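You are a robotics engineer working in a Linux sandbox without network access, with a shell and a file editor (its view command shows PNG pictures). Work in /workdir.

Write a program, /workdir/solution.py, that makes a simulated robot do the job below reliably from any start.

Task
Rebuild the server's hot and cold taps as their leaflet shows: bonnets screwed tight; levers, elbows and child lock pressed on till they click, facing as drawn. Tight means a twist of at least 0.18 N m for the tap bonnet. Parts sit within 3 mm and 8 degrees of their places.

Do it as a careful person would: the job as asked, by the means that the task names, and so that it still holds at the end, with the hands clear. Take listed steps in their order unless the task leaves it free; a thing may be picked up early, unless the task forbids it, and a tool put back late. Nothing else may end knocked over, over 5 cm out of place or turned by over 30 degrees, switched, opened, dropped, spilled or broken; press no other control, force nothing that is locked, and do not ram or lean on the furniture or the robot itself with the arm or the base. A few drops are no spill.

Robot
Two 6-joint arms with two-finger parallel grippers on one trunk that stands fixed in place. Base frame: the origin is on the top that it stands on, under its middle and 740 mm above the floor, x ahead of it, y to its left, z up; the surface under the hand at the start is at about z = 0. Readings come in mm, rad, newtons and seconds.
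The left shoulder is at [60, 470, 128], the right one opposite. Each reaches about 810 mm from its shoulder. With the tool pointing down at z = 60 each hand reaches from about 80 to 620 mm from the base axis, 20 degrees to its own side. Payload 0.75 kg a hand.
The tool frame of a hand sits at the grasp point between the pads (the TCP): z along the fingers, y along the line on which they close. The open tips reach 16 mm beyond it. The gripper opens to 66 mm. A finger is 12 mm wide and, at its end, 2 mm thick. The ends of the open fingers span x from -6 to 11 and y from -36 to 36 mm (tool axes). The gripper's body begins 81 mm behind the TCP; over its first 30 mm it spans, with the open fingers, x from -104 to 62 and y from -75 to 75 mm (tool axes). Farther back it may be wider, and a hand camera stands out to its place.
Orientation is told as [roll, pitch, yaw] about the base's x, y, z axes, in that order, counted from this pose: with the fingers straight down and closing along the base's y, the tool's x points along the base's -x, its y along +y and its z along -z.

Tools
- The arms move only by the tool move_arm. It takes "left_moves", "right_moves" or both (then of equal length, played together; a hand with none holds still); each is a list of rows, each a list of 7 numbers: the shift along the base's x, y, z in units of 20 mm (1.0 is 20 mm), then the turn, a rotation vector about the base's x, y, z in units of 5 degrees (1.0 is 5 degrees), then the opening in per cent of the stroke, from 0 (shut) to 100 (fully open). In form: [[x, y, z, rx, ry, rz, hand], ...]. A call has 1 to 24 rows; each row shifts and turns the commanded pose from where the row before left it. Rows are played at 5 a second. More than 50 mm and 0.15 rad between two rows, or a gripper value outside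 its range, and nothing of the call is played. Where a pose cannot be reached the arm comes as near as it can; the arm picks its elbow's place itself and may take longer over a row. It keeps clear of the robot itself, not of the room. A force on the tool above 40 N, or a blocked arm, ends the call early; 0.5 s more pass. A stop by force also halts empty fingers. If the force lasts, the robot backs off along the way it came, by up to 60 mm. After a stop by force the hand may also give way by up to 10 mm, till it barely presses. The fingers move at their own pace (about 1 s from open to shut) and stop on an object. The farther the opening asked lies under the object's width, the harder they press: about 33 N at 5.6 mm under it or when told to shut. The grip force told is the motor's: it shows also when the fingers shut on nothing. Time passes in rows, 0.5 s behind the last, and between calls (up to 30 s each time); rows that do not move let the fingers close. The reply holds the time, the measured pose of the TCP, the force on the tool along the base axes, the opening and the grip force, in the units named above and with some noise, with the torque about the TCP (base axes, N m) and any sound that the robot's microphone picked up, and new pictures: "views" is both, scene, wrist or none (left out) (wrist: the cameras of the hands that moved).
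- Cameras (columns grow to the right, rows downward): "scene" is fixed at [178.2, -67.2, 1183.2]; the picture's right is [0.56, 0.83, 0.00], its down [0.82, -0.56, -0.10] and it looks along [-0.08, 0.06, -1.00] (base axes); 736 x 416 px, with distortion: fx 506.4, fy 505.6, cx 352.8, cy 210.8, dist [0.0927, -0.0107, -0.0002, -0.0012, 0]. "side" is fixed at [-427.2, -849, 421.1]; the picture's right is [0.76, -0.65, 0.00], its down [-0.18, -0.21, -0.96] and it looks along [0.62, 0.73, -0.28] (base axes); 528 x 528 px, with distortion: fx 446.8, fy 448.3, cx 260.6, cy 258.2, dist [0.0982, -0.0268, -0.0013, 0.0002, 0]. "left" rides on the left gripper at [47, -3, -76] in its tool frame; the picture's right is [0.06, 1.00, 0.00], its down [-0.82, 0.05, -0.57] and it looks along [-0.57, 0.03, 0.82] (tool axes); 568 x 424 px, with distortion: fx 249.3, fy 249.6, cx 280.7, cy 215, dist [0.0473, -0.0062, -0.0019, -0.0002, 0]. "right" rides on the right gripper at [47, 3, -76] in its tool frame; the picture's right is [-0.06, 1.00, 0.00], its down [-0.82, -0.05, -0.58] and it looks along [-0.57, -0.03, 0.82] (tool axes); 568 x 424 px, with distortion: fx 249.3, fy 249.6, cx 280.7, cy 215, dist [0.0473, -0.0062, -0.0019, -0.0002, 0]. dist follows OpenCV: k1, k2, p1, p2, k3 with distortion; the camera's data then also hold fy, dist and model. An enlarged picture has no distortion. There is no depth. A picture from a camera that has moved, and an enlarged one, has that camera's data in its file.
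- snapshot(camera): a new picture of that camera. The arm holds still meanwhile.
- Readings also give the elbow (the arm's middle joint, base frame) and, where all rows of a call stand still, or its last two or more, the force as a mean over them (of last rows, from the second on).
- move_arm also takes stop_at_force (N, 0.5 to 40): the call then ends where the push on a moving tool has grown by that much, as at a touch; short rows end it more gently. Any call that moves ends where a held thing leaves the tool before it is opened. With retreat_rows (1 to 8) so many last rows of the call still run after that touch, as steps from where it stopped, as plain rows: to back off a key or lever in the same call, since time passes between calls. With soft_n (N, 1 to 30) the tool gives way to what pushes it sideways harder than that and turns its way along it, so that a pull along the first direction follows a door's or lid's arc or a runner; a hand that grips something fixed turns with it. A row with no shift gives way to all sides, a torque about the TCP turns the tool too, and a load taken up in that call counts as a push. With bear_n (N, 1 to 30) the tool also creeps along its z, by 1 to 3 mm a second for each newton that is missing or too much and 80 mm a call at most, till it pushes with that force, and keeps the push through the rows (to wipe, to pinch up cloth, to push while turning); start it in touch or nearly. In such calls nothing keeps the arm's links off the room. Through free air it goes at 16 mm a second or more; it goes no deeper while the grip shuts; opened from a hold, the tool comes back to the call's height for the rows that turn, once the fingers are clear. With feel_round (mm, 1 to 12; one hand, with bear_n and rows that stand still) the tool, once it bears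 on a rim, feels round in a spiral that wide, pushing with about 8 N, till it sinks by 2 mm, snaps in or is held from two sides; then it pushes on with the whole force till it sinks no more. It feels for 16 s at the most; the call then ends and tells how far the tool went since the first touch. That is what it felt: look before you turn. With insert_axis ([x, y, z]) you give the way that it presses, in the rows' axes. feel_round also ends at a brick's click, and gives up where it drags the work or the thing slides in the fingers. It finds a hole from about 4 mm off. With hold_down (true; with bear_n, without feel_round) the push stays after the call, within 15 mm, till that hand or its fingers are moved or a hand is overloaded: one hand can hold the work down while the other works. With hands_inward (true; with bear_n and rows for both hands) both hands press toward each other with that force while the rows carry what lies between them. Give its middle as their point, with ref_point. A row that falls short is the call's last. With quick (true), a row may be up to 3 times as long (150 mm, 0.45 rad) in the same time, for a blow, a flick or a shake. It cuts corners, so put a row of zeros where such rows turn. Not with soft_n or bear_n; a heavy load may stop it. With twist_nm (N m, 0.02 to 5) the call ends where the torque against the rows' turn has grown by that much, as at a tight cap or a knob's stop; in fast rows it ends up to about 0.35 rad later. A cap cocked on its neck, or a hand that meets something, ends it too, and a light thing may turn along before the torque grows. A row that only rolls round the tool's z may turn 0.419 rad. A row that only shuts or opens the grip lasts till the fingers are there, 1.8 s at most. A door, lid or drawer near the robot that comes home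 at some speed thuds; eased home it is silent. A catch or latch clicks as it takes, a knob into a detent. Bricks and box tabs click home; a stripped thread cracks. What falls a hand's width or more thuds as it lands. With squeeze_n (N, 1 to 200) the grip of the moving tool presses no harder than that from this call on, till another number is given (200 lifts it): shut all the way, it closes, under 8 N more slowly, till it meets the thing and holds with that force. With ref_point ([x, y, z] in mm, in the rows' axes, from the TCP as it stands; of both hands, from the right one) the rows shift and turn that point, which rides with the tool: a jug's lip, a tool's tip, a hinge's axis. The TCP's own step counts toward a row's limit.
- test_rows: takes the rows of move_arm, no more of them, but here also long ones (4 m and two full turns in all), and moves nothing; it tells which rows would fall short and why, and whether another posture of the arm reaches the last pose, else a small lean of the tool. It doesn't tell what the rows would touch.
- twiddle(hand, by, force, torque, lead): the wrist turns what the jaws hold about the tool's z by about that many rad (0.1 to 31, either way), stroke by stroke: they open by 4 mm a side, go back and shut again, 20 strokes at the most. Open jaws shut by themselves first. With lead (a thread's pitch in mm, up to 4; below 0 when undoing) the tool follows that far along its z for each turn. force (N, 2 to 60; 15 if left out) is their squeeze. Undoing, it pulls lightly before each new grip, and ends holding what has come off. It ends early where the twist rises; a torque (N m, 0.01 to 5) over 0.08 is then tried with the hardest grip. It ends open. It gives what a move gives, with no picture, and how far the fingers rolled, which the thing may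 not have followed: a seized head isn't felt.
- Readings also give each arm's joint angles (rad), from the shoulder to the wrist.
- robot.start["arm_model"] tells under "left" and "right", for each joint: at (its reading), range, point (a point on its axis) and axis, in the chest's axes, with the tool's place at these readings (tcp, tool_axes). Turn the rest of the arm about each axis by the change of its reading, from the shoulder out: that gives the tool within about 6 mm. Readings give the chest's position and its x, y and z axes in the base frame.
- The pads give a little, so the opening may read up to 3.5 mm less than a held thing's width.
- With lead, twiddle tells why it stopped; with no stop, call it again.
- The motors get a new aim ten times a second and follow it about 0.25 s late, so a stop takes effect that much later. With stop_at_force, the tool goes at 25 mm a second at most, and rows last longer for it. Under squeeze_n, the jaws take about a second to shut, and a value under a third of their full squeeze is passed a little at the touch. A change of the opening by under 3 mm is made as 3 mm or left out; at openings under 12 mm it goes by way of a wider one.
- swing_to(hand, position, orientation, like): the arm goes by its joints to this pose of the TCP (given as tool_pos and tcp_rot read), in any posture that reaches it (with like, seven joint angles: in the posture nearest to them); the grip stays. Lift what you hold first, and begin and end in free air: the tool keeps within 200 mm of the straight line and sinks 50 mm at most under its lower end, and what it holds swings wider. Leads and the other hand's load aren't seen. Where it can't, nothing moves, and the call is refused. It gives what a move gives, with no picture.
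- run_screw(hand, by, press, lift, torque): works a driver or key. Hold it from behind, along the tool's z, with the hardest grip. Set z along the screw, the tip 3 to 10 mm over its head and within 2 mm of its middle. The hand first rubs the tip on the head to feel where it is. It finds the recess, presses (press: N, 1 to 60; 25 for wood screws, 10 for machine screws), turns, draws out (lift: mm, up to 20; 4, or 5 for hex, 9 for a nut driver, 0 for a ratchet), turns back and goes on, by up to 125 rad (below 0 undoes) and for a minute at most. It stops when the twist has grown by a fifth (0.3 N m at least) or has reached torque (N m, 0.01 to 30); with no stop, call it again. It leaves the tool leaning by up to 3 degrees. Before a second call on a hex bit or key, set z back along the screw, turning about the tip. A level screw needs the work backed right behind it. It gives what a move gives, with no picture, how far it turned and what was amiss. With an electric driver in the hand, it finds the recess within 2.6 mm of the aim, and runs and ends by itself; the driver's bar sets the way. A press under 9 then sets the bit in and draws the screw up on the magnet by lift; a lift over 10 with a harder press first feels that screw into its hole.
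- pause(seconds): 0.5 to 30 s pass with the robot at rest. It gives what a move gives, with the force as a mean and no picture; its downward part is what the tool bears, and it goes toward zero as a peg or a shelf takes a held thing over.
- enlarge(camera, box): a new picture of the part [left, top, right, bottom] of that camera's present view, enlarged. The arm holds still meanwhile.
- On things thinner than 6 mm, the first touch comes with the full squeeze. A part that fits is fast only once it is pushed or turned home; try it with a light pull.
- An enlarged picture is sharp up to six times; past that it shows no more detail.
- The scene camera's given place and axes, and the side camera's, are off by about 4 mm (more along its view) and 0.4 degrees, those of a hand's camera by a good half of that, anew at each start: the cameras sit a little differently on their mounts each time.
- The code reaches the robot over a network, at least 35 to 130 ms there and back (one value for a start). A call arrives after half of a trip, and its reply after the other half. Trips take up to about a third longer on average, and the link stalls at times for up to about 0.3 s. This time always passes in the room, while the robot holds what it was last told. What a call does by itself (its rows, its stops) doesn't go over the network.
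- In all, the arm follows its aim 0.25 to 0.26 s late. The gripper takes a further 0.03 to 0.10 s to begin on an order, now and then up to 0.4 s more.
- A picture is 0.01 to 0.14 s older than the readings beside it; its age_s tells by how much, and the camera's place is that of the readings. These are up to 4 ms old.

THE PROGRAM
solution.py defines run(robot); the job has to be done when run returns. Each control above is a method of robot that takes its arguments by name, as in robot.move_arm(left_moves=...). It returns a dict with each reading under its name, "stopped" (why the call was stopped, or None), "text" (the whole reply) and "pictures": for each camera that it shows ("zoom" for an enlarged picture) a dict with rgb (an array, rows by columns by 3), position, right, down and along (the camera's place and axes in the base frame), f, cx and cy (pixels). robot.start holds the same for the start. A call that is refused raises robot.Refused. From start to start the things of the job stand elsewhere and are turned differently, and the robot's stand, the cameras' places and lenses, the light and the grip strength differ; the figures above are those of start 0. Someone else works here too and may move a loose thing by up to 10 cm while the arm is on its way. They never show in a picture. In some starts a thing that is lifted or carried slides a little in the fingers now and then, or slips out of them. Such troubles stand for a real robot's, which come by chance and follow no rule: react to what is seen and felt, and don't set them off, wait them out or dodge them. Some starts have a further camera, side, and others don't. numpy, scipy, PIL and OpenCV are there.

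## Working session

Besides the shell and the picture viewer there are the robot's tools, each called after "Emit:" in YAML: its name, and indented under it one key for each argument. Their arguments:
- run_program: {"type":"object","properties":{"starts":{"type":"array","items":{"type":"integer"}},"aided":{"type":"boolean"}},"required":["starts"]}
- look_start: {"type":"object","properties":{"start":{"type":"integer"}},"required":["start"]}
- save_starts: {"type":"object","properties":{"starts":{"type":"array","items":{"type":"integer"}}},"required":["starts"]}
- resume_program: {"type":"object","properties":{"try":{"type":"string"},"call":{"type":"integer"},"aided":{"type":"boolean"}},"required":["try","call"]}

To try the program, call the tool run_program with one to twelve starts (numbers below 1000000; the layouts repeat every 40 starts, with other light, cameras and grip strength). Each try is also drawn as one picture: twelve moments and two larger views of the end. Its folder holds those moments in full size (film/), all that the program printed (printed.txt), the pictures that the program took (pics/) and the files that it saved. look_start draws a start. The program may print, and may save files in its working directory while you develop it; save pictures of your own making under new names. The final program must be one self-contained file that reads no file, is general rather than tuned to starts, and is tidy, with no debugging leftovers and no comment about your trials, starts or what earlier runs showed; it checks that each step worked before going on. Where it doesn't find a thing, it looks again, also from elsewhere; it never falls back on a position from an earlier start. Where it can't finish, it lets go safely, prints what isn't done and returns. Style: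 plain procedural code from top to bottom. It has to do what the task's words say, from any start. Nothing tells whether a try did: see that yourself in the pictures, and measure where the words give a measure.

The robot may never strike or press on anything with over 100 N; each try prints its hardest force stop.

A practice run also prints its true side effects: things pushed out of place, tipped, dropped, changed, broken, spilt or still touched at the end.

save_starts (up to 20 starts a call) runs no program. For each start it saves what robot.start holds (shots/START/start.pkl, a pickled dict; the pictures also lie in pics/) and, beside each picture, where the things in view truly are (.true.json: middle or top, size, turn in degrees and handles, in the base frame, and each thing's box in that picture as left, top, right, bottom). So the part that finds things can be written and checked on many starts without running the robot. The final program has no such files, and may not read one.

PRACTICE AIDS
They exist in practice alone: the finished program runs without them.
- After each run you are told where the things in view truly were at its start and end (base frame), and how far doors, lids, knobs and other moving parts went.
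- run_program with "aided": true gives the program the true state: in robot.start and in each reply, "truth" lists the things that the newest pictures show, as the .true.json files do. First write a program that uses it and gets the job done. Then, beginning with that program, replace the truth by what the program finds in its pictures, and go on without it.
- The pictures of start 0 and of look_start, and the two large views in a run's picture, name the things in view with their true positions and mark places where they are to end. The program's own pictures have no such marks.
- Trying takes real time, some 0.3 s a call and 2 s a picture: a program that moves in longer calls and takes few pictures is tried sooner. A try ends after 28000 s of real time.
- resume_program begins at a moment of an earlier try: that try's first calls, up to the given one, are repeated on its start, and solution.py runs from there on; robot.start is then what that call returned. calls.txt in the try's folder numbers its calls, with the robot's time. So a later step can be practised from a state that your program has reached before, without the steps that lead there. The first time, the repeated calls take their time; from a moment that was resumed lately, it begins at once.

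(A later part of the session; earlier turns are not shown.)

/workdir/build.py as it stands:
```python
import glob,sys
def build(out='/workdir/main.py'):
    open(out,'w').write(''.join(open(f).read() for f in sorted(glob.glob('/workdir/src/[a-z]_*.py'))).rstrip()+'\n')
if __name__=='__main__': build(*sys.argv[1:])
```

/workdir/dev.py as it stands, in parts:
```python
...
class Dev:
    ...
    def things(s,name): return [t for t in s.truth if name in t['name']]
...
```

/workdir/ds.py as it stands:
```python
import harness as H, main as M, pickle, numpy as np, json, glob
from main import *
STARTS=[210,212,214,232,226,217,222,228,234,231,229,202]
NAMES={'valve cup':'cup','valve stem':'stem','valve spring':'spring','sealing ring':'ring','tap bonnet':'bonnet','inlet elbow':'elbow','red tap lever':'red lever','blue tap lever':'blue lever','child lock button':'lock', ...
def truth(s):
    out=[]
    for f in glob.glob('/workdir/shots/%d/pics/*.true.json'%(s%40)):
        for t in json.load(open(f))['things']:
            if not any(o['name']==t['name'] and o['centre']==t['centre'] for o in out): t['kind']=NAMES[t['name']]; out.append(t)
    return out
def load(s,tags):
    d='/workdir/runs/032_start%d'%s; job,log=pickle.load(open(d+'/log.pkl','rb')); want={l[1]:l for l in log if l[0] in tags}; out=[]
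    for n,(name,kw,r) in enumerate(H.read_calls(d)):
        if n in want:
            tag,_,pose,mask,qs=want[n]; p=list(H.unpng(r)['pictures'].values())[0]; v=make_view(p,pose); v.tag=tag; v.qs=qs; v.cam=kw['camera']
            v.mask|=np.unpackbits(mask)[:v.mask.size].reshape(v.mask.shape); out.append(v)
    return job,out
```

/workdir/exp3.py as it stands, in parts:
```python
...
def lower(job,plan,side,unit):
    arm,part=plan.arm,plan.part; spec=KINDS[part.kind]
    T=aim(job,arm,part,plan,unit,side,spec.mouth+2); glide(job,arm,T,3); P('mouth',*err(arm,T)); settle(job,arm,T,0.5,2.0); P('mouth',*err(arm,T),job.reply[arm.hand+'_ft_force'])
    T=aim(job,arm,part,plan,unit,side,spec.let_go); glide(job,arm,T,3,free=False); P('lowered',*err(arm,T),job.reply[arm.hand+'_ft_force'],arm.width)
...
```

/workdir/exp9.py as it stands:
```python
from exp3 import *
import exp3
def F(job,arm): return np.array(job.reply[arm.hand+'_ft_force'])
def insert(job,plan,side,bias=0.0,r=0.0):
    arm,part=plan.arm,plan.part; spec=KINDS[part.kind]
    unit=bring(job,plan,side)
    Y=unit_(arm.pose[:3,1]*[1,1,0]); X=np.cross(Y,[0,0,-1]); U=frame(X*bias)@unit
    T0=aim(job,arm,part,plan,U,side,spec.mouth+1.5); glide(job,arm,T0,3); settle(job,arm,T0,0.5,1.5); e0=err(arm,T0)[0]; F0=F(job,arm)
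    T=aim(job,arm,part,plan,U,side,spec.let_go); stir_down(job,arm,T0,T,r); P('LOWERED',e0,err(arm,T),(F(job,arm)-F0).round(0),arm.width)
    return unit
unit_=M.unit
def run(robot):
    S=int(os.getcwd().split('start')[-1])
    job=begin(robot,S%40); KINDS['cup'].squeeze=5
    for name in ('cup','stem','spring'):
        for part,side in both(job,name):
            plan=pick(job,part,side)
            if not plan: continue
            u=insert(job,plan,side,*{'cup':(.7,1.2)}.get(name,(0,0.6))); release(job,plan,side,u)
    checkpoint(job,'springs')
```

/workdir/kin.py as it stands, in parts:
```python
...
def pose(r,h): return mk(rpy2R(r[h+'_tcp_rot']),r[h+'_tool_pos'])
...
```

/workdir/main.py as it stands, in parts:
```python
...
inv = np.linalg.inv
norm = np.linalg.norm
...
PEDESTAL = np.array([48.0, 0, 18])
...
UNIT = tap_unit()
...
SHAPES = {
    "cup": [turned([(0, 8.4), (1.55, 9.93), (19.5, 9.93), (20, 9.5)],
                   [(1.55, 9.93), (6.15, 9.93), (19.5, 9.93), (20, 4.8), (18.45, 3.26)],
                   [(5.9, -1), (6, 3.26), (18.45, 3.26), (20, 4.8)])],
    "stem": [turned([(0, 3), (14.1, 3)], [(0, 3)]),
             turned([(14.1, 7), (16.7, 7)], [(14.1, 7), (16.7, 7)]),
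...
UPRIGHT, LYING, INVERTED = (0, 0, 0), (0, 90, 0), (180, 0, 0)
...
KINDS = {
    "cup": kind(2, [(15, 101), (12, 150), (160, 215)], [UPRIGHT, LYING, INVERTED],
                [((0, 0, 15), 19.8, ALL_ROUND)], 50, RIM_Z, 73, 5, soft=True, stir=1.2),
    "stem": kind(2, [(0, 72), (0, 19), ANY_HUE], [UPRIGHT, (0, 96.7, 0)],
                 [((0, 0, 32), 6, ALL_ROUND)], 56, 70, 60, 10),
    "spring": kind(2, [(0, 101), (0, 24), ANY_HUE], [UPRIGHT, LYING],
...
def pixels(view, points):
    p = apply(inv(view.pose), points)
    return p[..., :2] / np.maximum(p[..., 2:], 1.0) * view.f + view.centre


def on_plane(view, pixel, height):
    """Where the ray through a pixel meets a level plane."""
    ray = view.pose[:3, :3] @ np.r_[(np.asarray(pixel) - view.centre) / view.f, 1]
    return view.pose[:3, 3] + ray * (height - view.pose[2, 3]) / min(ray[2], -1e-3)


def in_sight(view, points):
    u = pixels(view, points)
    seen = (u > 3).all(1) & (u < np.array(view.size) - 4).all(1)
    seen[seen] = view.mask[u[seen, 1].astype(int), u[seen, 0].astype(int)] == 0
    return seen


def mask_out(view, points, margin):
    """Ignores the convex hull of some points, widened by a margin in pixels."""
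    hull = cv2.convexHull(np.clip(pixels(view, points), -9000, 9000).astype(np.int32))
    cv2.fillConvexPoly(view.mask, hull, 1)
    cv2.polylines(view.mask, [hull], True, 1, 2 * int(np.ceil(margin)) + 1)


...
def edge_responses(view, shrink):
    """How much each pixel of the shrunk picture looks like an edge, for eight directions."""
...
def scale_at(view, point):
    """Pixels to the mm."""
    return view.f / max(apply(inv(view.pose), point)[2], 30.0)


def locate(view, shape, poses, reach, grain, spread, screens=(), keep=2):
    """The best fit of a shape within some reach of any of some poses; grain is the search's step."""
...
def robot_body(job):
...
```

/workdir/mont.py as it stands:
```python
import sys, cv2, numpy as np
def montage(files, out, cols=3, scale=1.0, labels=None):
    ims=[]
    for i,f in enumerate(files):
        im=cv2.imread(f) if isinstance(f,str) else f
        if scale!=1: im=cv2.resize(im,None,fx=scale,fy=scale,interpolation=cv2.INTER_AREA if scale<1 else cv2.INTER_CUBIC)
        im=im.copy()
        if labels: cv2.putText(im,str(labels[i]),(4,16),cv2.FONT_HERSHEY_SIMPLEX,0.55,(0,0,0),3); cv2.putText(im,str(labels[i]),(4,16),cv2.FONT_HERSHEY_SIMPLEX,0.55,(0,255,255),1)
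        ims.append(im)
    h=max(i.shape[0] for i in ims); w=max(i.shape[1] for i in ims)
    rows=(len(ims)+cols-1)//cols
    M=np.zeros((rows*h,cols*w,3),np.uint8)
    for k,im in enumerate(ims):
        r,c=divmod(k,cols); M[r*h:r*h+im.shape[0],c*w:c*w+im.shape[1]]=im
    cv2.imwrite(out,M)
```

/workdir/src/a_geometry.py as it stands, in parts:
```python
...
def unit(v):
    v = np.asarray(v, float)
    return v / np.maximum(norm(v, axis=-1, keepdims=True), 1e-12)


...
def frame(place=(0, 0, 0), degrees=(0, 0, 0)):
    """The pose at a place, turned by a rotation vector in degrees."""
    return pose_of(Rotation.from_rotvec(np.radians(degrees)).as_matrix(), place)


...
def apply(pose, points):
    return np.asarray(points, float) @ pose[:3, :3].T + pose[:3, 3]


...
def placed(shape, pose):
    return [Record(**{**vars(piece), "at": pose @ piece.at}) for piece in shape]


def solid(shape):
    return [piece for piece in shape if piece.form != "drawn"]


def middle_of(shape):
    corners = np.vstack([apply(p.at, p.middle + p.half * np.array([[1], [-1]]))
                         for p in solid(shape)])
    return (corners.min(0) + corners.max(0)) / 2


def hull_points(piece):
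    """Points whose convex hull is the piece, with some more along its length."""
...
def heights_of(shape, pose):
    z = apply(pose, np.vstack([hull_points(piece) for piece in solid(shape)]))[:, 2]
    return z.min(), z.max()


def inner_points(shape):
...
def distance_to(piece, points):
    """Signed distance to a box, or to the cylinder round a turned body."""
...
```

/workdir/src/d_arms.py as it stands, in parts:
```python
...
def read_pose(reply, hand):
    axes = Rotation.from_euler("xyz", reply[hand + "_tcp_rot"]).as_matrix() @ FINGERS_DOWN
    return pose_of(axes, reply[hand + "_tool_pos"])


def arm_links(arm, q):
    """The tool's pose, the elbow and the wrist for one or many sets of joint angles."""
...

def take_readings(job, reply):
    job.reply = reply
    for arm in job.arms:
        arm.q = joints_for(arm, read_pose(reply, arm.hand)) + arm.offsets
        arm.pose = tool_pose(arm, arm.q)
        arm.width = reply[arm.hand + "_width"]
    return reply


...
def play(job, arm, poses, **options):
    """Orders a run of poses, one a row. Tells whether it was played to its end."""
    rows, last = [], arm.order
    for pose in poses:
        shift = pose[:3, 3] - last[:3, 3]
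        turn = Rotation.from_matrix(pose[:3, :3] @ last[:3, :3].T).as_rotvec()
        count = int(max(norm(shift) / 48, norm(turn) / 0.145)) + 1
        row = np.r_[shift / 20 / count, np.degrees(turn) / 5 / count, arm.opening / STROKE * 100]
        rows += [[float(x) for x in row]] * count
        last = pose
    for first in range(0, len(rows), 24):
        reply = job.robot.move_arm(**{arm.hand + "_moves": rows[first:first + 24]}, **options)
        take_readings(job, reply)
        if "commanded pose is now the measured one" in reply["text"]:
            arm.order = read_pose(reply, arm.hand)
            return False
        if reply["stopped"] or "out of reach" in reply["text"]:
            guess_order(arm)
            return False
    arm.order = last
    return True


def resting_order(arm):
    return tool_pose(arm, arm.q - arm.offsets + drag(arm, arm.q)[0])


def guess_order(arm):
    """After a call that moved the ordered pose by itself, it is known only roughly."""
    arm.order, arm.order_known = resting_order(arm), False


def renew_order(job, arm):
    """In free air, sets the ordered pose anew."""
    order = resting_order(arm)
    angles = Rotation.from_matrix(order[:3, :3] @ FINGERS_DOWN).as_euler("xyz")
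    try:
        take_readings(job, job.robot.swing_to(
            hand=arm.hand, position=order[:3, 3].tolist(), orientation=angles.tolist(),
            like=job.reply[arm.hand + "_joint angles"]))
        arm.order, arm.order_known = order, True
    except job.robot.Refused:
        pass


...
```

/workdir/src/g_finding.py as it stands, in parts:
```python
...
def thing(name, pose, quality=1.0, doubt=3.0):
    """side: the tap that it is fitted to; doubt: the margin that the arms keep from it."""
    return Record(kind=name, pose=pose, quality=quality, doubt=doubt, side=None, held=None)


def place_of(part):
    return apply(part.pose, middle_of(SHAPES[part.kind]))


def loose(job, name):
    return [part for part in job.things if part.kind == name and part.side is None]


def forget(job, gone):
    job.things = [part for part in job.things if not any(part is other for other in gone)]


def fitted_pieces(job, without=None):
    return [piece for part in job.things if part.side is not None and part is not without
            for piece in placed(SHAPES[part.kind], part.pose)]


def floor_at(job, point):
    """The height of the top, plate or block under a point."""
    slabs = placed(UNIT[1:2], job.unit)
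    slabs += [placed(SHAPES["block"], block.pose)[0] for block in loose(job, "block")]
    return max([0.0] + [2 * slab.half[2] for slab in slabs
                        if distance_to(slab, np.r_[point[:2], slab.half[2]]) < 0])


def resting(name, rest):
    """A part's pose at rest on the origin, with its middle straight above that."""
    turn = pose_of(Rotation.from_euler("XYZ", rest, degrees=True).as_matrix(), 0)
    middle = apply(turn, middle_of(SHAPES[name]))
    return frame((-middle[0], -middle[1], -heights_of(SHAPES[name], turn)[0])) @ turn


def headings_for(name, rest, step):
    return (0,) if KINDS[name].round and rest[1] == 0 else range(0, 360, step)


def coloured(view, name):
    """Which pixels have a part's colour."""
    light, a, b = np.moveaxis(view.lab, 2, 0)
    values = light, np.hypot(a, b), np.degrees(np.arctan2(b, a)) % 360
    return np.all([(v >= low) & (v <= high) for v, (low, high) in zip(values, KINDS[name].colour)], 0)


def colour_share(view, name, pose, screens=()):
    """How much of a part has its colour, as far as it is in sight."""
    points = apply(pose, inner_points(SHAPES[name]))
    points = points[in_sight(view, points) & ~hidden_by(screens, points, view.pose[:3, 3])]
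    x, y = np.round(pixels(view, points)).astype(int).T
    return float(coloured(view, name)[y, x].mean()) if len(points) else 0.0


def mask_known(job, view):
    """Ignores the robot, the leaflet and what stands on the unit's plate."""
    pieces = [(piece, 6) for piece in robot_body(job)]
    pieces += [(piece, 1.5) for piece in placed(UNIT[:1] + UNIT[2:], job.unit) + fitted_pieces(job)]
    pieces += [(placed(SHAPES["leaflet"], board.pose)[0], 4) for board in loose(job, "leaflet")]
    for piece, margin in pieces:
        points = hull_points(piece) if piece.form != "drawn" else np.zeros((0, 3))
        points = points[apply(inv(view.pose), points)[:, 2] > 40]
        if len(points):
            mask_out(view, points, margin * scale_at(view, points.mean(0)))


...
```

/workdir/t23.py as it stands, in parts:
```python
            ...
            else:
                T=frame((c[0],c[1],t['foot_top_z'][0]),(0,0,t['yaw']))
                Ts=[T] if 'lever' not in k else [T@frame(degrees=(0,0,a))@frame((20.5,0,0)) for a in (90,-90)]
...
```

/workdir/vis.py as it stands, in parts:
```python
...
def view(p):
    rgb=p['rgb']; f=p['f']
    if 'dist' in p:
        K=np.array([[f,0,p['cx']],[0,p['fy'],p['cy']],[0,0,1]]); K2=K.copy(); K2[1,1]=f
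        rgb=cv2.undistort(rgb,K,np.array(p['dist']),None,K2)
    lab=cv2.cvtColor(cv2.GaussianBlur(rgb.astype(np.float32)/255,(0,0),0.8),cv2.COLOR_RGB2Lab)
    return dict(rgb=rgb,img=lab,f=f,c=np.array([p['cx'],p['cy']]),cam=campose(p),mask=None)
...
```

```bash
cd /workdir && cat exp10.py exp14.py | head -60; ls runs | tail -20; ls runs/032_start210 runs/032_start210/pics | head -40; cat runs/032_start210/calls.txt | tail -5
```

```text
from exp9 import *
def resume(robot,path):
    robot=H.Proxy(robot); H.instrument(M); exp3.fit=M.fit
    job,n,st=pickle.load(open('/workdir/runs/'+path+'.pkl','rb')); robot.start=st; job.robot=robot; H.STATE['n']=n
    for a in job.arms:
        if a.lag.ndim>1: a.lag=np.zeros(6); a.order_known=False
    return job
def snap(job,arm,pt,r=35):
    v=hand_view(job,arm,round_about(pt,r)); H.STATE['k']+=1; H.cv2.imwrite('fits/%03d.jpg'%H.STATE['k'],v.rgb[:,:,::-1]); P('  pic',H.STATE['k'])
_sg=M.set_grip
def sg(job,arm,opening,**k):
    if k.get('squeeze_n')==200 and opening==0: opening=28
    return _sg(job,arm,opening,**k)
exp3.set_grip=sg
def ring(job,part,side,low):
    plan=pick(job,part,side); arm=plan.arm; spec=KINDS['ring']
    u=bring(job,plan,side); F0=F(job,arm); tap=apply(u,(0,side*48,78))
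    for h in (84,81,78,low):
        T=aim(job,arm,part,plan,u,side,h); glide(job,arm,T,2,free=h>83)
        if h==84: settle(job,arm,T,.5,1.5)
        snap(job,arm,tap,30); P('ring at',h,err(arm,T),(F(job,arm)-F0).round(0),arm.width,TT('sealing ring',tap))
    sided(job,tap)
    release(job,plan,side,u)
def run(robot):
    job=resume(robot,'018_start0/springs')
    for (part,side),low in zip(both(job,'ring'),(74,78)): ring(job,part,side,low)
    checkpoint(job,'rings')
from exp10 import *
from exp10 import _sg
exp3.set_grip=_sg
KINDS['ring'].seat=66
def TQ(job,arm): return job.reply[arm.hand+'_torque']
def run(robot):
    job=resume(robot,'026_start0/rings'); spec=KINDS['bonnet']
    for (part,side),r in zip(both(job,'bonnet'),(0,1)):
        plan=pick(job,part,side,[job.arms[side<0]]); arm=plan.arm
        u=bring(job,plan,side); F0=F(job,arm); tap=apply(u,(0,side*48,88))
        for h in (90,86,82,78,75):
            T=aim(job,arm,part,plan,u,side,h); glide(job,arm,T,2,free=h>89)
            if h==90: settle(job,arm,T,.7,1.5)
            snap(job,arm,tap,30); P('bonnet at',h,err(arm,T),(F(job,arm)-F0).round(0),arm.width,TT('tap bonnet',tap))
        release(job,plan,side,u)
        checkpoint(job,'bonnet%d'%side)
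        z=TT('tap bonnet',tap)[0][3][0]
        G=pointing(arm,apply(u,(0,side*48,z+9)),0,0,(1,0,14)); glide(job,arm,lifted(G,20),8); glide(job,arm,G,4); settle(job,arm,G,.7,1.5)
        for k in range(4):
            r=take_readings(job,job.robot.twiddle(hand=arm.hand,by=6.3,force=15,torque=.3,lead=2)); guess_order(arm)
            snap(job,arm,tap,30); P('twiddled',err(arm,G),arm.q.round(2),arm.width,TQ(job,arm),TT('tap bonnet',tap))
        glide(job,arm,lifted(arm.pose,40),8)
    checkpoint(job,'bonnets')
024_start0
025_start0
026_start0
027_start0
028_start0
029_start0
030_start0
031_start0
032_start202
032_start210
032_start212
032_start214
032_start217
032_start222
032_start226
032_start228
032_start229
032_start231
032_start232
032_start234
runs/032_start210:
calls.pkl
calls.txt
film
film.png
log.pkl
out.txt
pics
printed.txt
solution.py

runs/032_start210/pics:
000_left.json
000_left.png
000_right.json
000_right.png
000_scene.json
000_scene.png
000_side.json
000_side.png
007_scene.json
007_scene.png
011_left.json
011_left.png
013_zoom.json
013_zoom.png
016_zoom.json
016_zoom.png
018_zoom.json
018_zoom.png
024_right.json
024_right.png
026_zoom.json
026_zoom.png
029_zoom.json
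029_zoom.png
031_zoom.json
031_zoom.png
034_scene.json
034_scene.png
73 91.1 s enlarge
74 95.0 s move_arm
75 95.2 s enlarge
76 98.2 s move_arm
77 98.3 s enlarge
```

View /workdir/start0/pics/000_side.png

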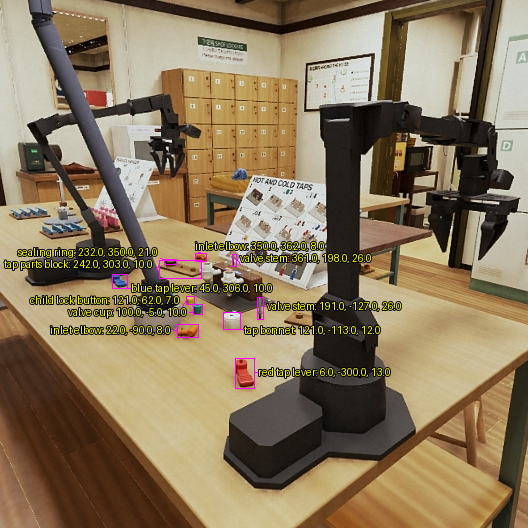

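View /workdir/start0/pics/000_scene.png

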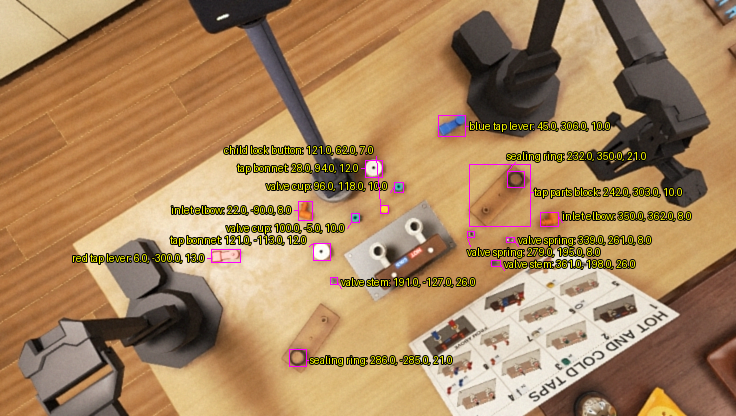

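```bash
cd /workdir && cat > t26.py <<'E'
from ds import *
from mont import montage
ims=[];un=[]
for s in STARTS:
    job,vs=load(s,('scene','tile','wtile'))
    sc=vs[0]; f=locate(sc,UNIT,[job.unit],15,2,(15,15,5,.5,.5,2)); fix=job.unit@inv(f.pose); sc.pose=fix@sc.pose
    g=locate(sc,SHAPES['leaflet'],[frame((x,y,0),(0,0,a)) for x in (400,500) for y in (-150,0,150) for a in range(-12,13,3)],85,6,(15,15,.1,.01,.01,5),keep=5)
    T=g.pose@SHAPES['leaflet'][0].at
    k=2.0; yy,zz=np.meshgrid(np.arange(210,-210,-1/k),np.arange(152,-152,-1/k)); Pn=apply(T,np.stack([0*yy-1,yy,zz],-1))
    out=np.zeros(yy.shape+(3,),np.uint8); best=np.zeros(yy.shape)
    for v in vs[1:]:
        if v.cam=='scene': v.pose=fix@v.pose
        else: continue
        u=pixels(v,Pn).astype(np.float32); ok=(u>2).all(-1)&(u<np.array(v.size)-3).all(-1)
        im=cv2.remap(v.rgb,u,None,cv2.INTER_LINEAR); out[ok]=im[ok]
    ims.append(out[:,:,::-1]); cv2.imwrite('tmp/leaf%d.png'%s,out[:,:,::-1])
montage(ims,'tmp/a.png',4,.55,STARTS)
E
python t26.py
```

```text
(no output)
```

View /workdir/tmp/a.png

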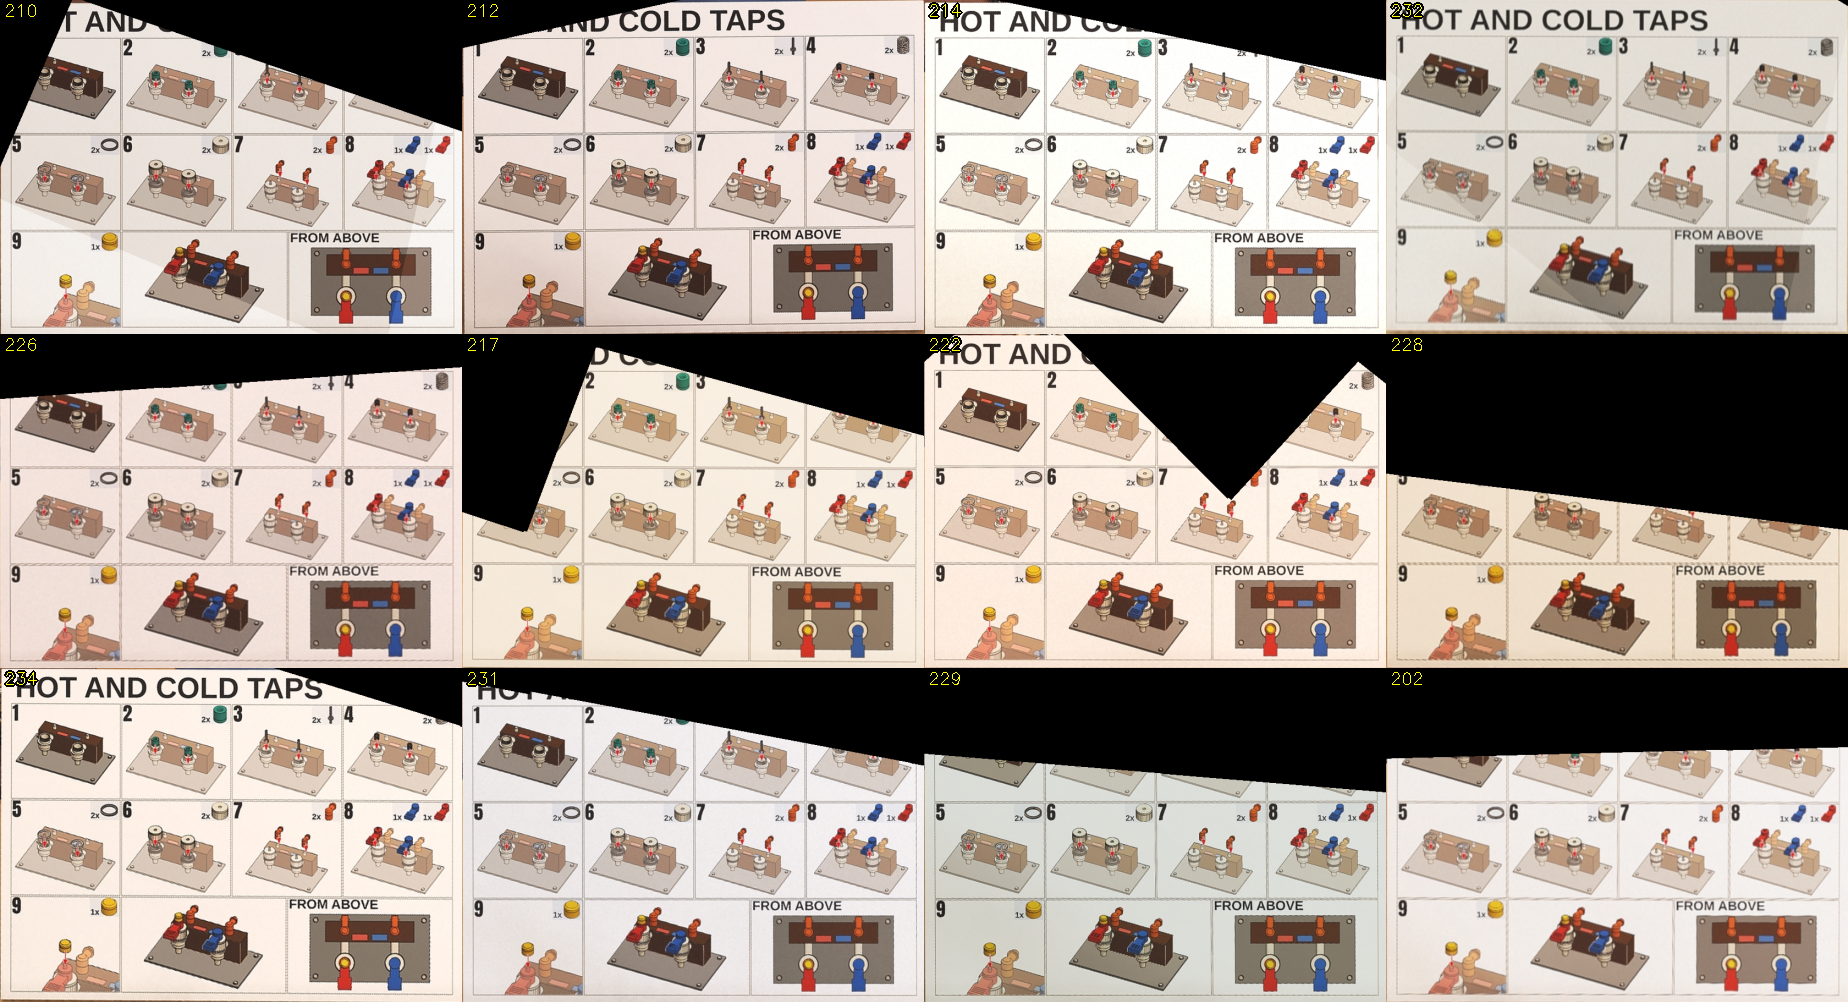

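```bash
cd /workdir && cp -r src tmp/src_ctx5 && python - <<'E'
import re
p='src/d_arms.py'; s=open(p).read()
s=s.replace('''        if "commanded pose is now the measured one" in reply["text"]:
            arm.order = read_pose(reply, arm.hand)
            return False
        if reply["stopped"] or "out of reach" in reply["text"]:
            guess_order(arm)
            return False
''','''        if reply["stopped"] or "out of reach" in reply["text"]:
            arm.order, arm.order_known = resting_order(arm), False
            if "commanded pose is now the measured one" in reply["text"]:
                arm.order = read_pose(reply, arm.hand)
            return False
''')
s=s.replace('''def guess_order(arm):
    """After a call that moved the ordered pose by itself, it is known only roughly."""
    arm.order, arm.order_known = resting_order(arm), False


''','')
s=s.replace('''"""In free air, sets the ordered pose anew."""''','''"""After a stop the ordered pose is known only roughly. In free air, this sets it anew."""''')
s=s.replace('''    job.reply = reply
''','''    job.reply = reply
    job.clicks += "snap" in reply["text"]
''')
open(p,'w').write(s)
E
grep -n "heard" runs/031_start0/out.txt | head; grep -n "stopped\|left the tool" runs/0[123]*/out.txt | cut -c1-260 | head -12; python - <<'E'
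import pickle
st=pickle.load(open('/workdir/shots/0/start.pkl','rb')); print([k for k in st]); print(st['text'][:600])
E
```

```text
6: 600.1 #404   <move_arm> {} heard: snap
13: 616.2 #417   <move_arm> {} heard: snap
49: 679.1 #462   <move_arm> {} heard: snap
runs/011_start0/out.txt:154: 236.9 #178   <move_arm> {} stopped in row 4 (left hand): the held thing left the tool; the commanded pose is now the measured one stopped in row 4 (left hand): the held thing left the tool; the commanded pose is now the measured on
runs/011_start0/out.txt:164: 244.7 #184   <move_arm> {} stopped in row 4 (left hand): the force on the tool passed its limit at 41 N (the readings are from after the stop); the commanded pose is now the measured one stops so far: 1, the hardest at 41 N | stopp
runs/011_start0/out.txt:167: 247.8 #186   <move_arm> {} stopped in row 5 (left hand): the force on the tool passed its limit at 46 N (the readings are from after the stop); the commanded pose is now the measured one stops so far: 2, the hardest at 46 N | stopp
runs/011_start0/out.txt:169: 250.3 #187   <move_arm> {} stopped in row 10 (left hand): the force on the tool passed its limit at 40 N (the readings are from after the stop); the commanded pose is now the measured one stops so far: 3, the hardest at 46 N | stop
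runs/011_start0/out.txt:194: 276.1 #205   <move_arm> {} stopped in row 4 (right hand): the held thing left the tool; the commanded pose is now the measured one stops so far: 3, the hardest at 46 N | stopped in row 4 (right hand): the held thing left the tool; 
runs/011_start0/out.txt:214: 291.7 #217   <move_arm> {} stopped in row 9 (right hand): the force on the tool passed its limit at 41 N (the readings are from after the stop); the commanded pose is now the measured one stops so far: 4, the hardest at 46 N | stop
runs/013_start0/out.txt:166: 259.7 #200   <move_arm> {} stopped in row 2 (left hand): the held thing left the tool [cmd=meas]
runs/013_start0/out.txt:170: 270.5 #203   <move_arm> {} stopped in row 21 (left hand): the force on the tool passed its limit at 42 N  [cmd=meas]
runs/013_start0/out.txt:174: 274.6 #206   <move_arm> {} stopped in row 4 (left hand): the force on the tool passed its limit at 50 N  [cmd=meas]
runs/013_start0/out.txt:175: 276.3 #207   <move_arm> {} stopped in row 6 (left hand): the force on the tool passed its limit at 48 N  [cmd=meas]
runs/013_start0/out.txt:187: 301.6 #224   <move_arm> {} stopped in row 4 (right hand): the held thing left the tool [cmd=meas]
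runs/013_start120/out.txt:142: 233.2 #176   <move_arm> {} stopped in row 4 (left hand): the held thing left the tool [cmd=meas]
['stopped', 'text', 'time', 'left_tool_pos', 'left_tcp_rot', 'left_ft_force', 'left_torque', 'left_width', 'left_gripper_force', 'left_joint angles', 'left_elbow', 'right_tool_pos', 'right_tcp_rot', 'right_ft_force', 'right_torque', 'right_width', 'right_gripper_force', 'right_joint angles', 'right_elbow', 'chest position', 'chest axes', 'pictures', 'arm_model']
time: 0.0
left_tool_pos: [273.5, 408.0, 290.1]
left_tcp_rot: [0.004, 0.007, 0.0]
left_ft_force: [0.1, -0.5, 0.7]
left_torque: [0.03, 0.05, 0.0]
left_width: 65.9
left_gripper_force: 0.0
left_joint angles: [0.284, -0.424, 0.0, 1.78, -0.002, 1.794, 0.283]
left_elbow: [-6.8, 489.0, 426.0]
right_tool_pos: [395.8, -469.8, 204.4]
right_tcp_rot: [0.0, 0.011, 0.003]
right_ft_force: [0.1, -0.1, 0.1]
right_torque: [-0.04, 0.0, -0.01]
right_width: 65.9
right_gripper_force: 0.1
right_joint angles: [0.0, -0.068, 0.0, 1.73, 0.0, 1.491, -0.003]
right_elbow: [98.9, -470.0, 430.9]
chest position: [0.1, 0.0, 128
```

```bash
cd /workdir && python - <<'E'
p='src/d_arms.py'; s=open(p).read()
s=s.replace('''    job.clicks += "snap" in reply["text"]
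''','')
s=s.replace('''        take_readings(job, reply)
        if reply["stopped"]''','''        take_readings(job, reply)
        job.clicks += "snap" in reply["text"]
        if reply["stopped"]''')
open(p,'w').write(s)
p='src/g_finding.py'; s=open(p).read()
head=s[:s.index('def mask_known')]
head=head.replace('''def floor_at(job, point):
    """The height of the top, plate or block under a point."""
    slabs = placed(UNIT[1:2], job.unit)
    slabs += [placed(SHAPES["block"], block.pose)[0] for block in loose(job, "block")]
    return max([0.0] + [2 * slab.half[2] for slab in slabs
                        if distance_to(slab, np.r_[point[:2], slab.half[2]]) < 0])
''','''def block_pieces(job):
    return [piece for block in loose(job, "block") for piece in placed(SHAPES["block"], block.pose)]


def floor_at(job, point):
    """The height of the top, plate or block under a point."""
    slabs = placed(UNIT[1:2], job.unit) + [p for p in block_pieces(job) if p.form == "box"]
    return max([0.0] + [2 * slab.half[2] for slab in slabs
                        if distance_to(slab, np.r_[point[:2], slab.half[2]]) < 0])
''')
s=head+'''def mask_points(view, points, margin):
    """Ignores the convex hull of some points, widened by a margin in mm."""
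    points = points[apply(inv(view.pose), points)[:, 2] > 40]
    if len(points):
        mask_out(view, points, margin * scale_at(view, points.mean(0)))


def mask_robot(job, view):
    for piece in robot_body(job):
        mask_points(view, hull_points(piece), 6)
    for arm in job.arms:
        pose, elbow, wrist = arm_links(arm, arm.q)
        joints = [arm.shoulder, elbow, wrist, apply(pose, (0, 0, -100)), pose[:3, 3]]
        links = list(zip(joints, joints[1:], (70, 50, 55, 60)))
        for a, b, radius in links[:1 if norm(view.pose[:3, 3] - pose[:3, 3]) < 100 else 4]:
            mask_points(view, np.linspace(a, b, 8), radius)


def mask_known(job, view):
    """Ignores the robot, the leaflet and what stands on the unit's plate."""
    mask_robot(job, view)
    pieces = solid(placed(UNIT[:1] + UNIT[2:], job.unit)) + fitted_pieces(job)
    for piece in pieces + [placed(SHAPES["leaflet"], b.pose)[0] for b in loose(job, "leaflet")]:
        mask_points(view, hull_points(piece), 1.5)


def within_reach(job, points):
    away = np.min([norm((points - arm.shoulder)[..., :2], axis=-1) for arm in job.arms], 0)
    return (away < 660) & (points[..., 0] > -140) & (np.abs(points[..., 1]) < 580)


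def likely_places(job, view, name, scale):
    """Points over the top where there are edges of a part's colour, the likeliest first."""
    size = norm(np.ptp(inner_points(SHAPES[name])[:, :2], axis=0))
    edges = np.maximum(edge_responses(view, 1), 0).max(0)
    near = np.ones((int(1.5 * scale) * 2 + 1,) * 2, np.uint8)
    signs = edges * cv2.dilate(coloured(view, name).astype(np.uint8), near)
    signs = cv2.GaussianBlur(signs * (cv2.dilate(view.mask, near) == 0), (0, 0), 0.3 * size * scale)
    around = cv2.dilate(signs, np.ones((int(0.6 * size * scale) * 2 + 1,) * 2, np.uint8))
    y, x = np.nonzero((signs >= around) & (signs > 0.012))
    height = middle_of(SHAPES[name])[2]
    places = [on_plane(view, (x[i], y[i]), height) for i in np.argsort(-signs[y, x])]
    return [place for place in places if within_reach(job, place)][:10]


def share_in_sight(view, part):
    return in_sight(view, apply(part.pose, inner_points(SHAPES[part.kind]))).mean()


def identify(job, view, name, place, rests, reach, floor=None):
    """The best fit of a part that rests near the ray to some place, or None."""
    shape, fits = SHAPES[name], []
    pixel, grain = pixels(view, place), max(0.8, 1.2 / scale_at(view, place))
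    screens = [p for p in block_pieces(job) if name != "ring" and distance_to(p, place) < 50]
    for rest in rests:
        at_rest = resting(name, rest)
        middle = apply(at_rest, middle_of(shape))[2]
        height = floor or floor_at(job, on_plane(view, pixel, middle + 4))
        foot = on_plane(view, pixel, height + middle)
        poses = [frame((*foot[:2], height), (0, 0, turn)) @ at_rest
                 for turn in headings_for(name, rest, 12)]
        found = locate(view, shape, poses, reach, grain * (1 + (len(poses) > 1)),
                       (4, 4, 0.7, 1, 1, 7), screens)
        part = thing(name, found.pose, found.quality)
        if share_in_sight(view, part) > 0.6 and colour_share(view, name, part.pose, screens) > 0.45:
            fits.append(part)
    best = max(fits, key=lambda part: part.quality, default=None)
    return best if best and best.quality > 0.55 else None


def identify_ring(job, view, place, reach):
    """A ring lies on a block's pedestal, or else lower. Notes that block."""
    ring = identify(job, view, "ring", place, [UPRIGHT], reach, PEDESTAL[2])
    if ring is None:
        return identify(job, view, "ring", place, [UPRIGHT], reach)
    poses = [frame(ring.pose[:3, 3], (0, 0, turn)) @ frame(-PEDESTAL) for turn in range(0, 360, 5)]
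    found = locate(view, SHAPES["block"], poses, 3, 2.0, (3, 3, 0.5, 0.3, 0.3, 3),
                   placed(SHAPES["ring"], ring.pose))
    if found.quality > 0.4 and norm(apply(found.pose, PEDESTAL) - ring.pose[:3, 3]) < 6:
        note(job, thing("block", found.pose, found.quality * min(found.count / 200, 1), 1.5))
        return ring
    return identify(job, view, "ring", place, [UPRIGHT], reach)


def note(job, part):
    """Adds a find, unless something that fits better is known to lie there."""
    def same_place(other):
        gap = norm((place_of(other) - place_of(part))[:2])
        if other.kind == part.kind:
            return gap < (15 if part.kind in KINDS else 100)
        return gap < 10 and other.kind in KINDS and part.kind in KINDS

    rivals = [other for other in job.things if other.side is None and same_place(other)]
    if all(part.quality > other.quality for other in rivals):
        forget(job, rivals)
        job.things.append(part)


def scan(job, view, every_way=()):
    """Notes the loose parts in a picture. Some kinds may lie in any way, the others as usual."""
    mask_known(job, view)
    scale = scale_at(view, on_plane(view, np.array(view.size) / 2, 0))
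    finds = [identify_ring(job, view, place, 12) for place in likely_places(job, view, "ring", scale)]
    for name, spec in KINDS.items():
        if name != "ring" and wanted(job, name):
            rests = spec.rests if name in every_way else spec.rests[:spec.usual]
            finds += [identify(job, view, name, place, rests, 12)
                      for place in likely_places(job, view, name, scale)]
    for part in sorted(filter(None, finds), key=lambda part: -part.quality):
        if share_in_sight(view, part) > 0.5:
            note(job, part)
            for piece in placed(SHAPES[part.kind], part.pose):
                mask_points(view, hull_points(piece), 2)


def wanted(job, name):
    """How many parts of a kind are still to be fitted."""
    return KINDS[name].count - sum(part.kind == name and part.side is not None for part in job.things)
'''
open(p,'w').write(s)
E
python build.py; cat > t25.py <<'E'
from ds import *
import time,sys,collections
from multiprocessing import Pool
def one(s):
    job,vs=load(s,('scene',sys.argv[1])); tr=truth(s)
    sc=vs[0]; f=locate(sc,UNIT,[job.unit],15,2,(15,15,5,.5,.5,2)); fix=job.unit@inv(f.pose); sc.pose=fix@sc.pose
    g=locate(sc,SHAPES['leaflet'],[frame((x,y,0),(0,0,a)) for x in (400,500) for y in (-150,0,150) for a in range(-12,13,3)],85,6,(15,15,.1,.01,.01,5),keep=5)
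    job.things=[thing('leaflet',g.pose)] if g.quality>.55 else []
    t0=time.process_time()
    for i,v in enumerate(vs[1:]):
        for a,(q,w) in zip(job.arms,v.qs): a.q=q
        if v.cam=='scene': v.pose=fix@v.pose
        scan(job,v,KINDS if len(sys.argv)>2 else ())
    out=[]; good=[]; hit=set()
    for p in job.things[1:]:
        c=place_of(p); t=min((t for t in tr if t['kind']==p.kind),key=lambda t:norm(t['centre'][:2]-c[:2]),default=None); d=norm(t['centre'][:2]-c[:2]) if t else 99
        if d<16 and abs(heights_of(SHAPES[p.kind],p.pose)[1]-t['foot_top_z'][1])<(5 if p.kind!='block' else 9): hit.add(id(t)); good.append((round(p.quality,2),p.kind))
        else: out.append('%s q%.2f %s up%.1f d%d'%(p.kind,p.quality,c.round().astype(int).tolist(),p.pose[2,2],d))
    miss=['%s %s'%(t['kind'],[int(x) for x in t['centre']]) for t in tr if t['kind']!='leaflet' and id(t) not in hit]
    return s,'%ds'%(time.process_time()-t0),'MISS',miss if sys.argv[1]!='close' else len(miss),'FALSE',out,'weak',[g for g in good if g[0]<.68]
with Pool(2) as p:
    for r in p.imap(one,STARTS): print(*[str(x).replace("'",'') for x in r])
E
python t25.py tile
```

```text
210 21s MISS [] FALSE [spring q0.62 [333, 48, 7] up-0.0 d56, spring q0.60 [306, 48, 6] up-0.0 d40, stem q0.58 [254, 51, 26] up1.0 d164, spring q0.58 [-31, 51, 6] up-0.0 d323, block q0.64 [420, -231, 9] up1.0 d451, spring q0.58 [-65, -138, 6] up-0.0 d257] weak [(0.66, block)]
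212 21s MISS [] FALSE [block q0.64 [270, 268, 9] up1.0 d99, spring q0.74 [79, -62, 7] up0.0 d203, block q0.63 [252, -229, 8] up1.0 d99, spring q0.65 [-119, -74, 7] up0.0 d397] weak []
214 23s MISS [] FALSE [spring q0.60 [360, 278, 7] up-0.0 d404, block q0.65 [296, -279, 9] up1.0 d504, spring q0.59 [-77, -167, 6] up-0.0 d307, spring q0.56 [-97, -136, 7] up-0.0 d282] weak [(0.62, block)]
232 20s MISS [stem [288, 25, 30]] FALSE [block q0.64 [327, -225, 9] up1.0 d530, spring q0.59 [295, 28, 11] up1.0 d173, spring q0.75 [167, 506, 7] up-0.0 d363, spring q0.56 [314, 42, 11] up-0.0 d153] weak []
226 19s MISS [elbow [444, 111, 10]] FALSE [block q0.65 [417, -188, 9] up1.0 d507, spring q0.59 [316, -17, 7] up-0.0 d56, spring q0.59 [-57, -255, 7] up-0.0 d401, spring q0.59 [-138, -197, 7] up-0.0 d455, spring q0.56 [-134, -171, 6] up0.0 d445, stem q0.55 [-131, -136, 26] up1.0 d570] weak []
217 25s MISS [] FALSE [block q0.56 [436, 256, 9] up1.0 d445, spring q0.73 [97, -127, 6] up-0.0 d361] weak [(0.65, block)]
222 19s MISS [spring [405, 96, 6], ring [329, -174, 21], block [335, -126, 10]] FALSE [block q0.74 [307, 377, 9] up1.0 d503, spring q0.57 [421, 567, 6] up-0.0 d471, stem q0.62 [401, 102, 26] up1.0 d251, spring q0.58 [74, -213, 6] up-0.0 d164] weak []
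228 20s MISS [ring [389, 238, 21]] FALSE [ring q0.74 [404, 237, 2] up1.0 d14, block q0.73 [365, -299, 9] up1.0 d497] weak []
234 19s MISS [] FALSE [spring q0.69 [430, 97, 15] up-0.0 d142, block q0.65 [338, -283, 9] up1.0 d431] weak []
231 30s MISS [] FALSE [block q0.25 [359, 258, 8] up1.0 d480, spring q0.69 [380, 305, 14] up-0.0 d98, spring q0.60 [355, 313, 15] up-0.0 d120, spring q0.58 [166, 248, 7] up-0.0 d271, spring q0.57 [-31, 48, 6] up0.0 d478] weak [(0.64, block)]
229 28s MISS [] FALSE [block q0.68 [227, 240, 9] up1.0 d99, spring q0.57 [-95, 79, 7] up-0.0 d390, spring q0.56 [-98, 119, 6] up-0.0 d420, block q0.65 [284, -287, 9] up1.0 d99, spring q0.65 [-94, -45, 7] up1.0 d325, spring q0.56 [-88, -112, 7] up-0.0 d300] weak []
202 21s MISS [bonnet [453, 108, 12]] FALSE [spring q0.57 [451, 100, 6] up0.0 d300, spring q0.57 [444, 121, 7] up0.0 d304, block q0.73 [333, -232, 8] up1.0 d443, spring q0.60 [-119, -592, 6] up-0.0 d498] weak []
```

```bash
cd /workdir && cat > t27.py <<'E'
from ds import *
from mont import montage
import sys
ims=[];lab=[]
for a in sys.argv[2:]:
    s,x,y,z=map(int,a.split(',')); job,vs=load(s,('scene',sys.argv[1]))
    sc=vs[0]; f=locate(sc,UNIT,[job.unit],15,2,(15,15,5,.5,.5,2)); fix=job.unit@inv(f.pose); sc.pose=fix@sc.pose
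    g=locate(sc,SHAPES['leaflet'],[frame((x,y,0),(0,0,a)) for x in (400,500) for y in (-150,0,150) for a in range(-12,13,3)],85,6,(15,15,.1,.01,.01,5),keep=5); job.things=[thing('leaflet',g.pose)]
    for v in vs[1:]:
        if v.cam=='scene': v.pose=fix@v.pose
    p=np.array([x,y,z]); v=min(vs[1:],key=lambda v:np.abs((pixels(v,p)-np.array(v.size)/2)/v.size).max())
    for arm,(q,w) in zip(job.arms,v.qs): arm.q=q
    mask_known(job,v); im=np.ascontiguousarray(v.rgb[:,:,::-1]); m=cv2.morphologyEx(v.mask,cv2.MORPH_GRADIENT,np.ones((2,2),np.uint8)); im[m>0]=(255,120,0)
    u=pixels(v,p).astype(int); im=np.pad(im,((200,200),(200,200),(0,0)))[u[1]+130:u[1]+270,u[0]+130:u[0]+270]; ims.append(im); lab.append(a)
montage(ims,'tmp/a.png',5,2,lab)
E
python t27.py tile 232,288,25,30 226,444,111,10 222,405,96,6 222,329,-174,21 228,389,238,21 202,453,108,12 212,79,-62,7 232,167,506,7 217,97,-127,6 234,430,97,15 231,380,305,14 212,-119,-74,7 210,333,48,7 229,-94,-45,7 231,359,258,8
```

```text
(no output)
```

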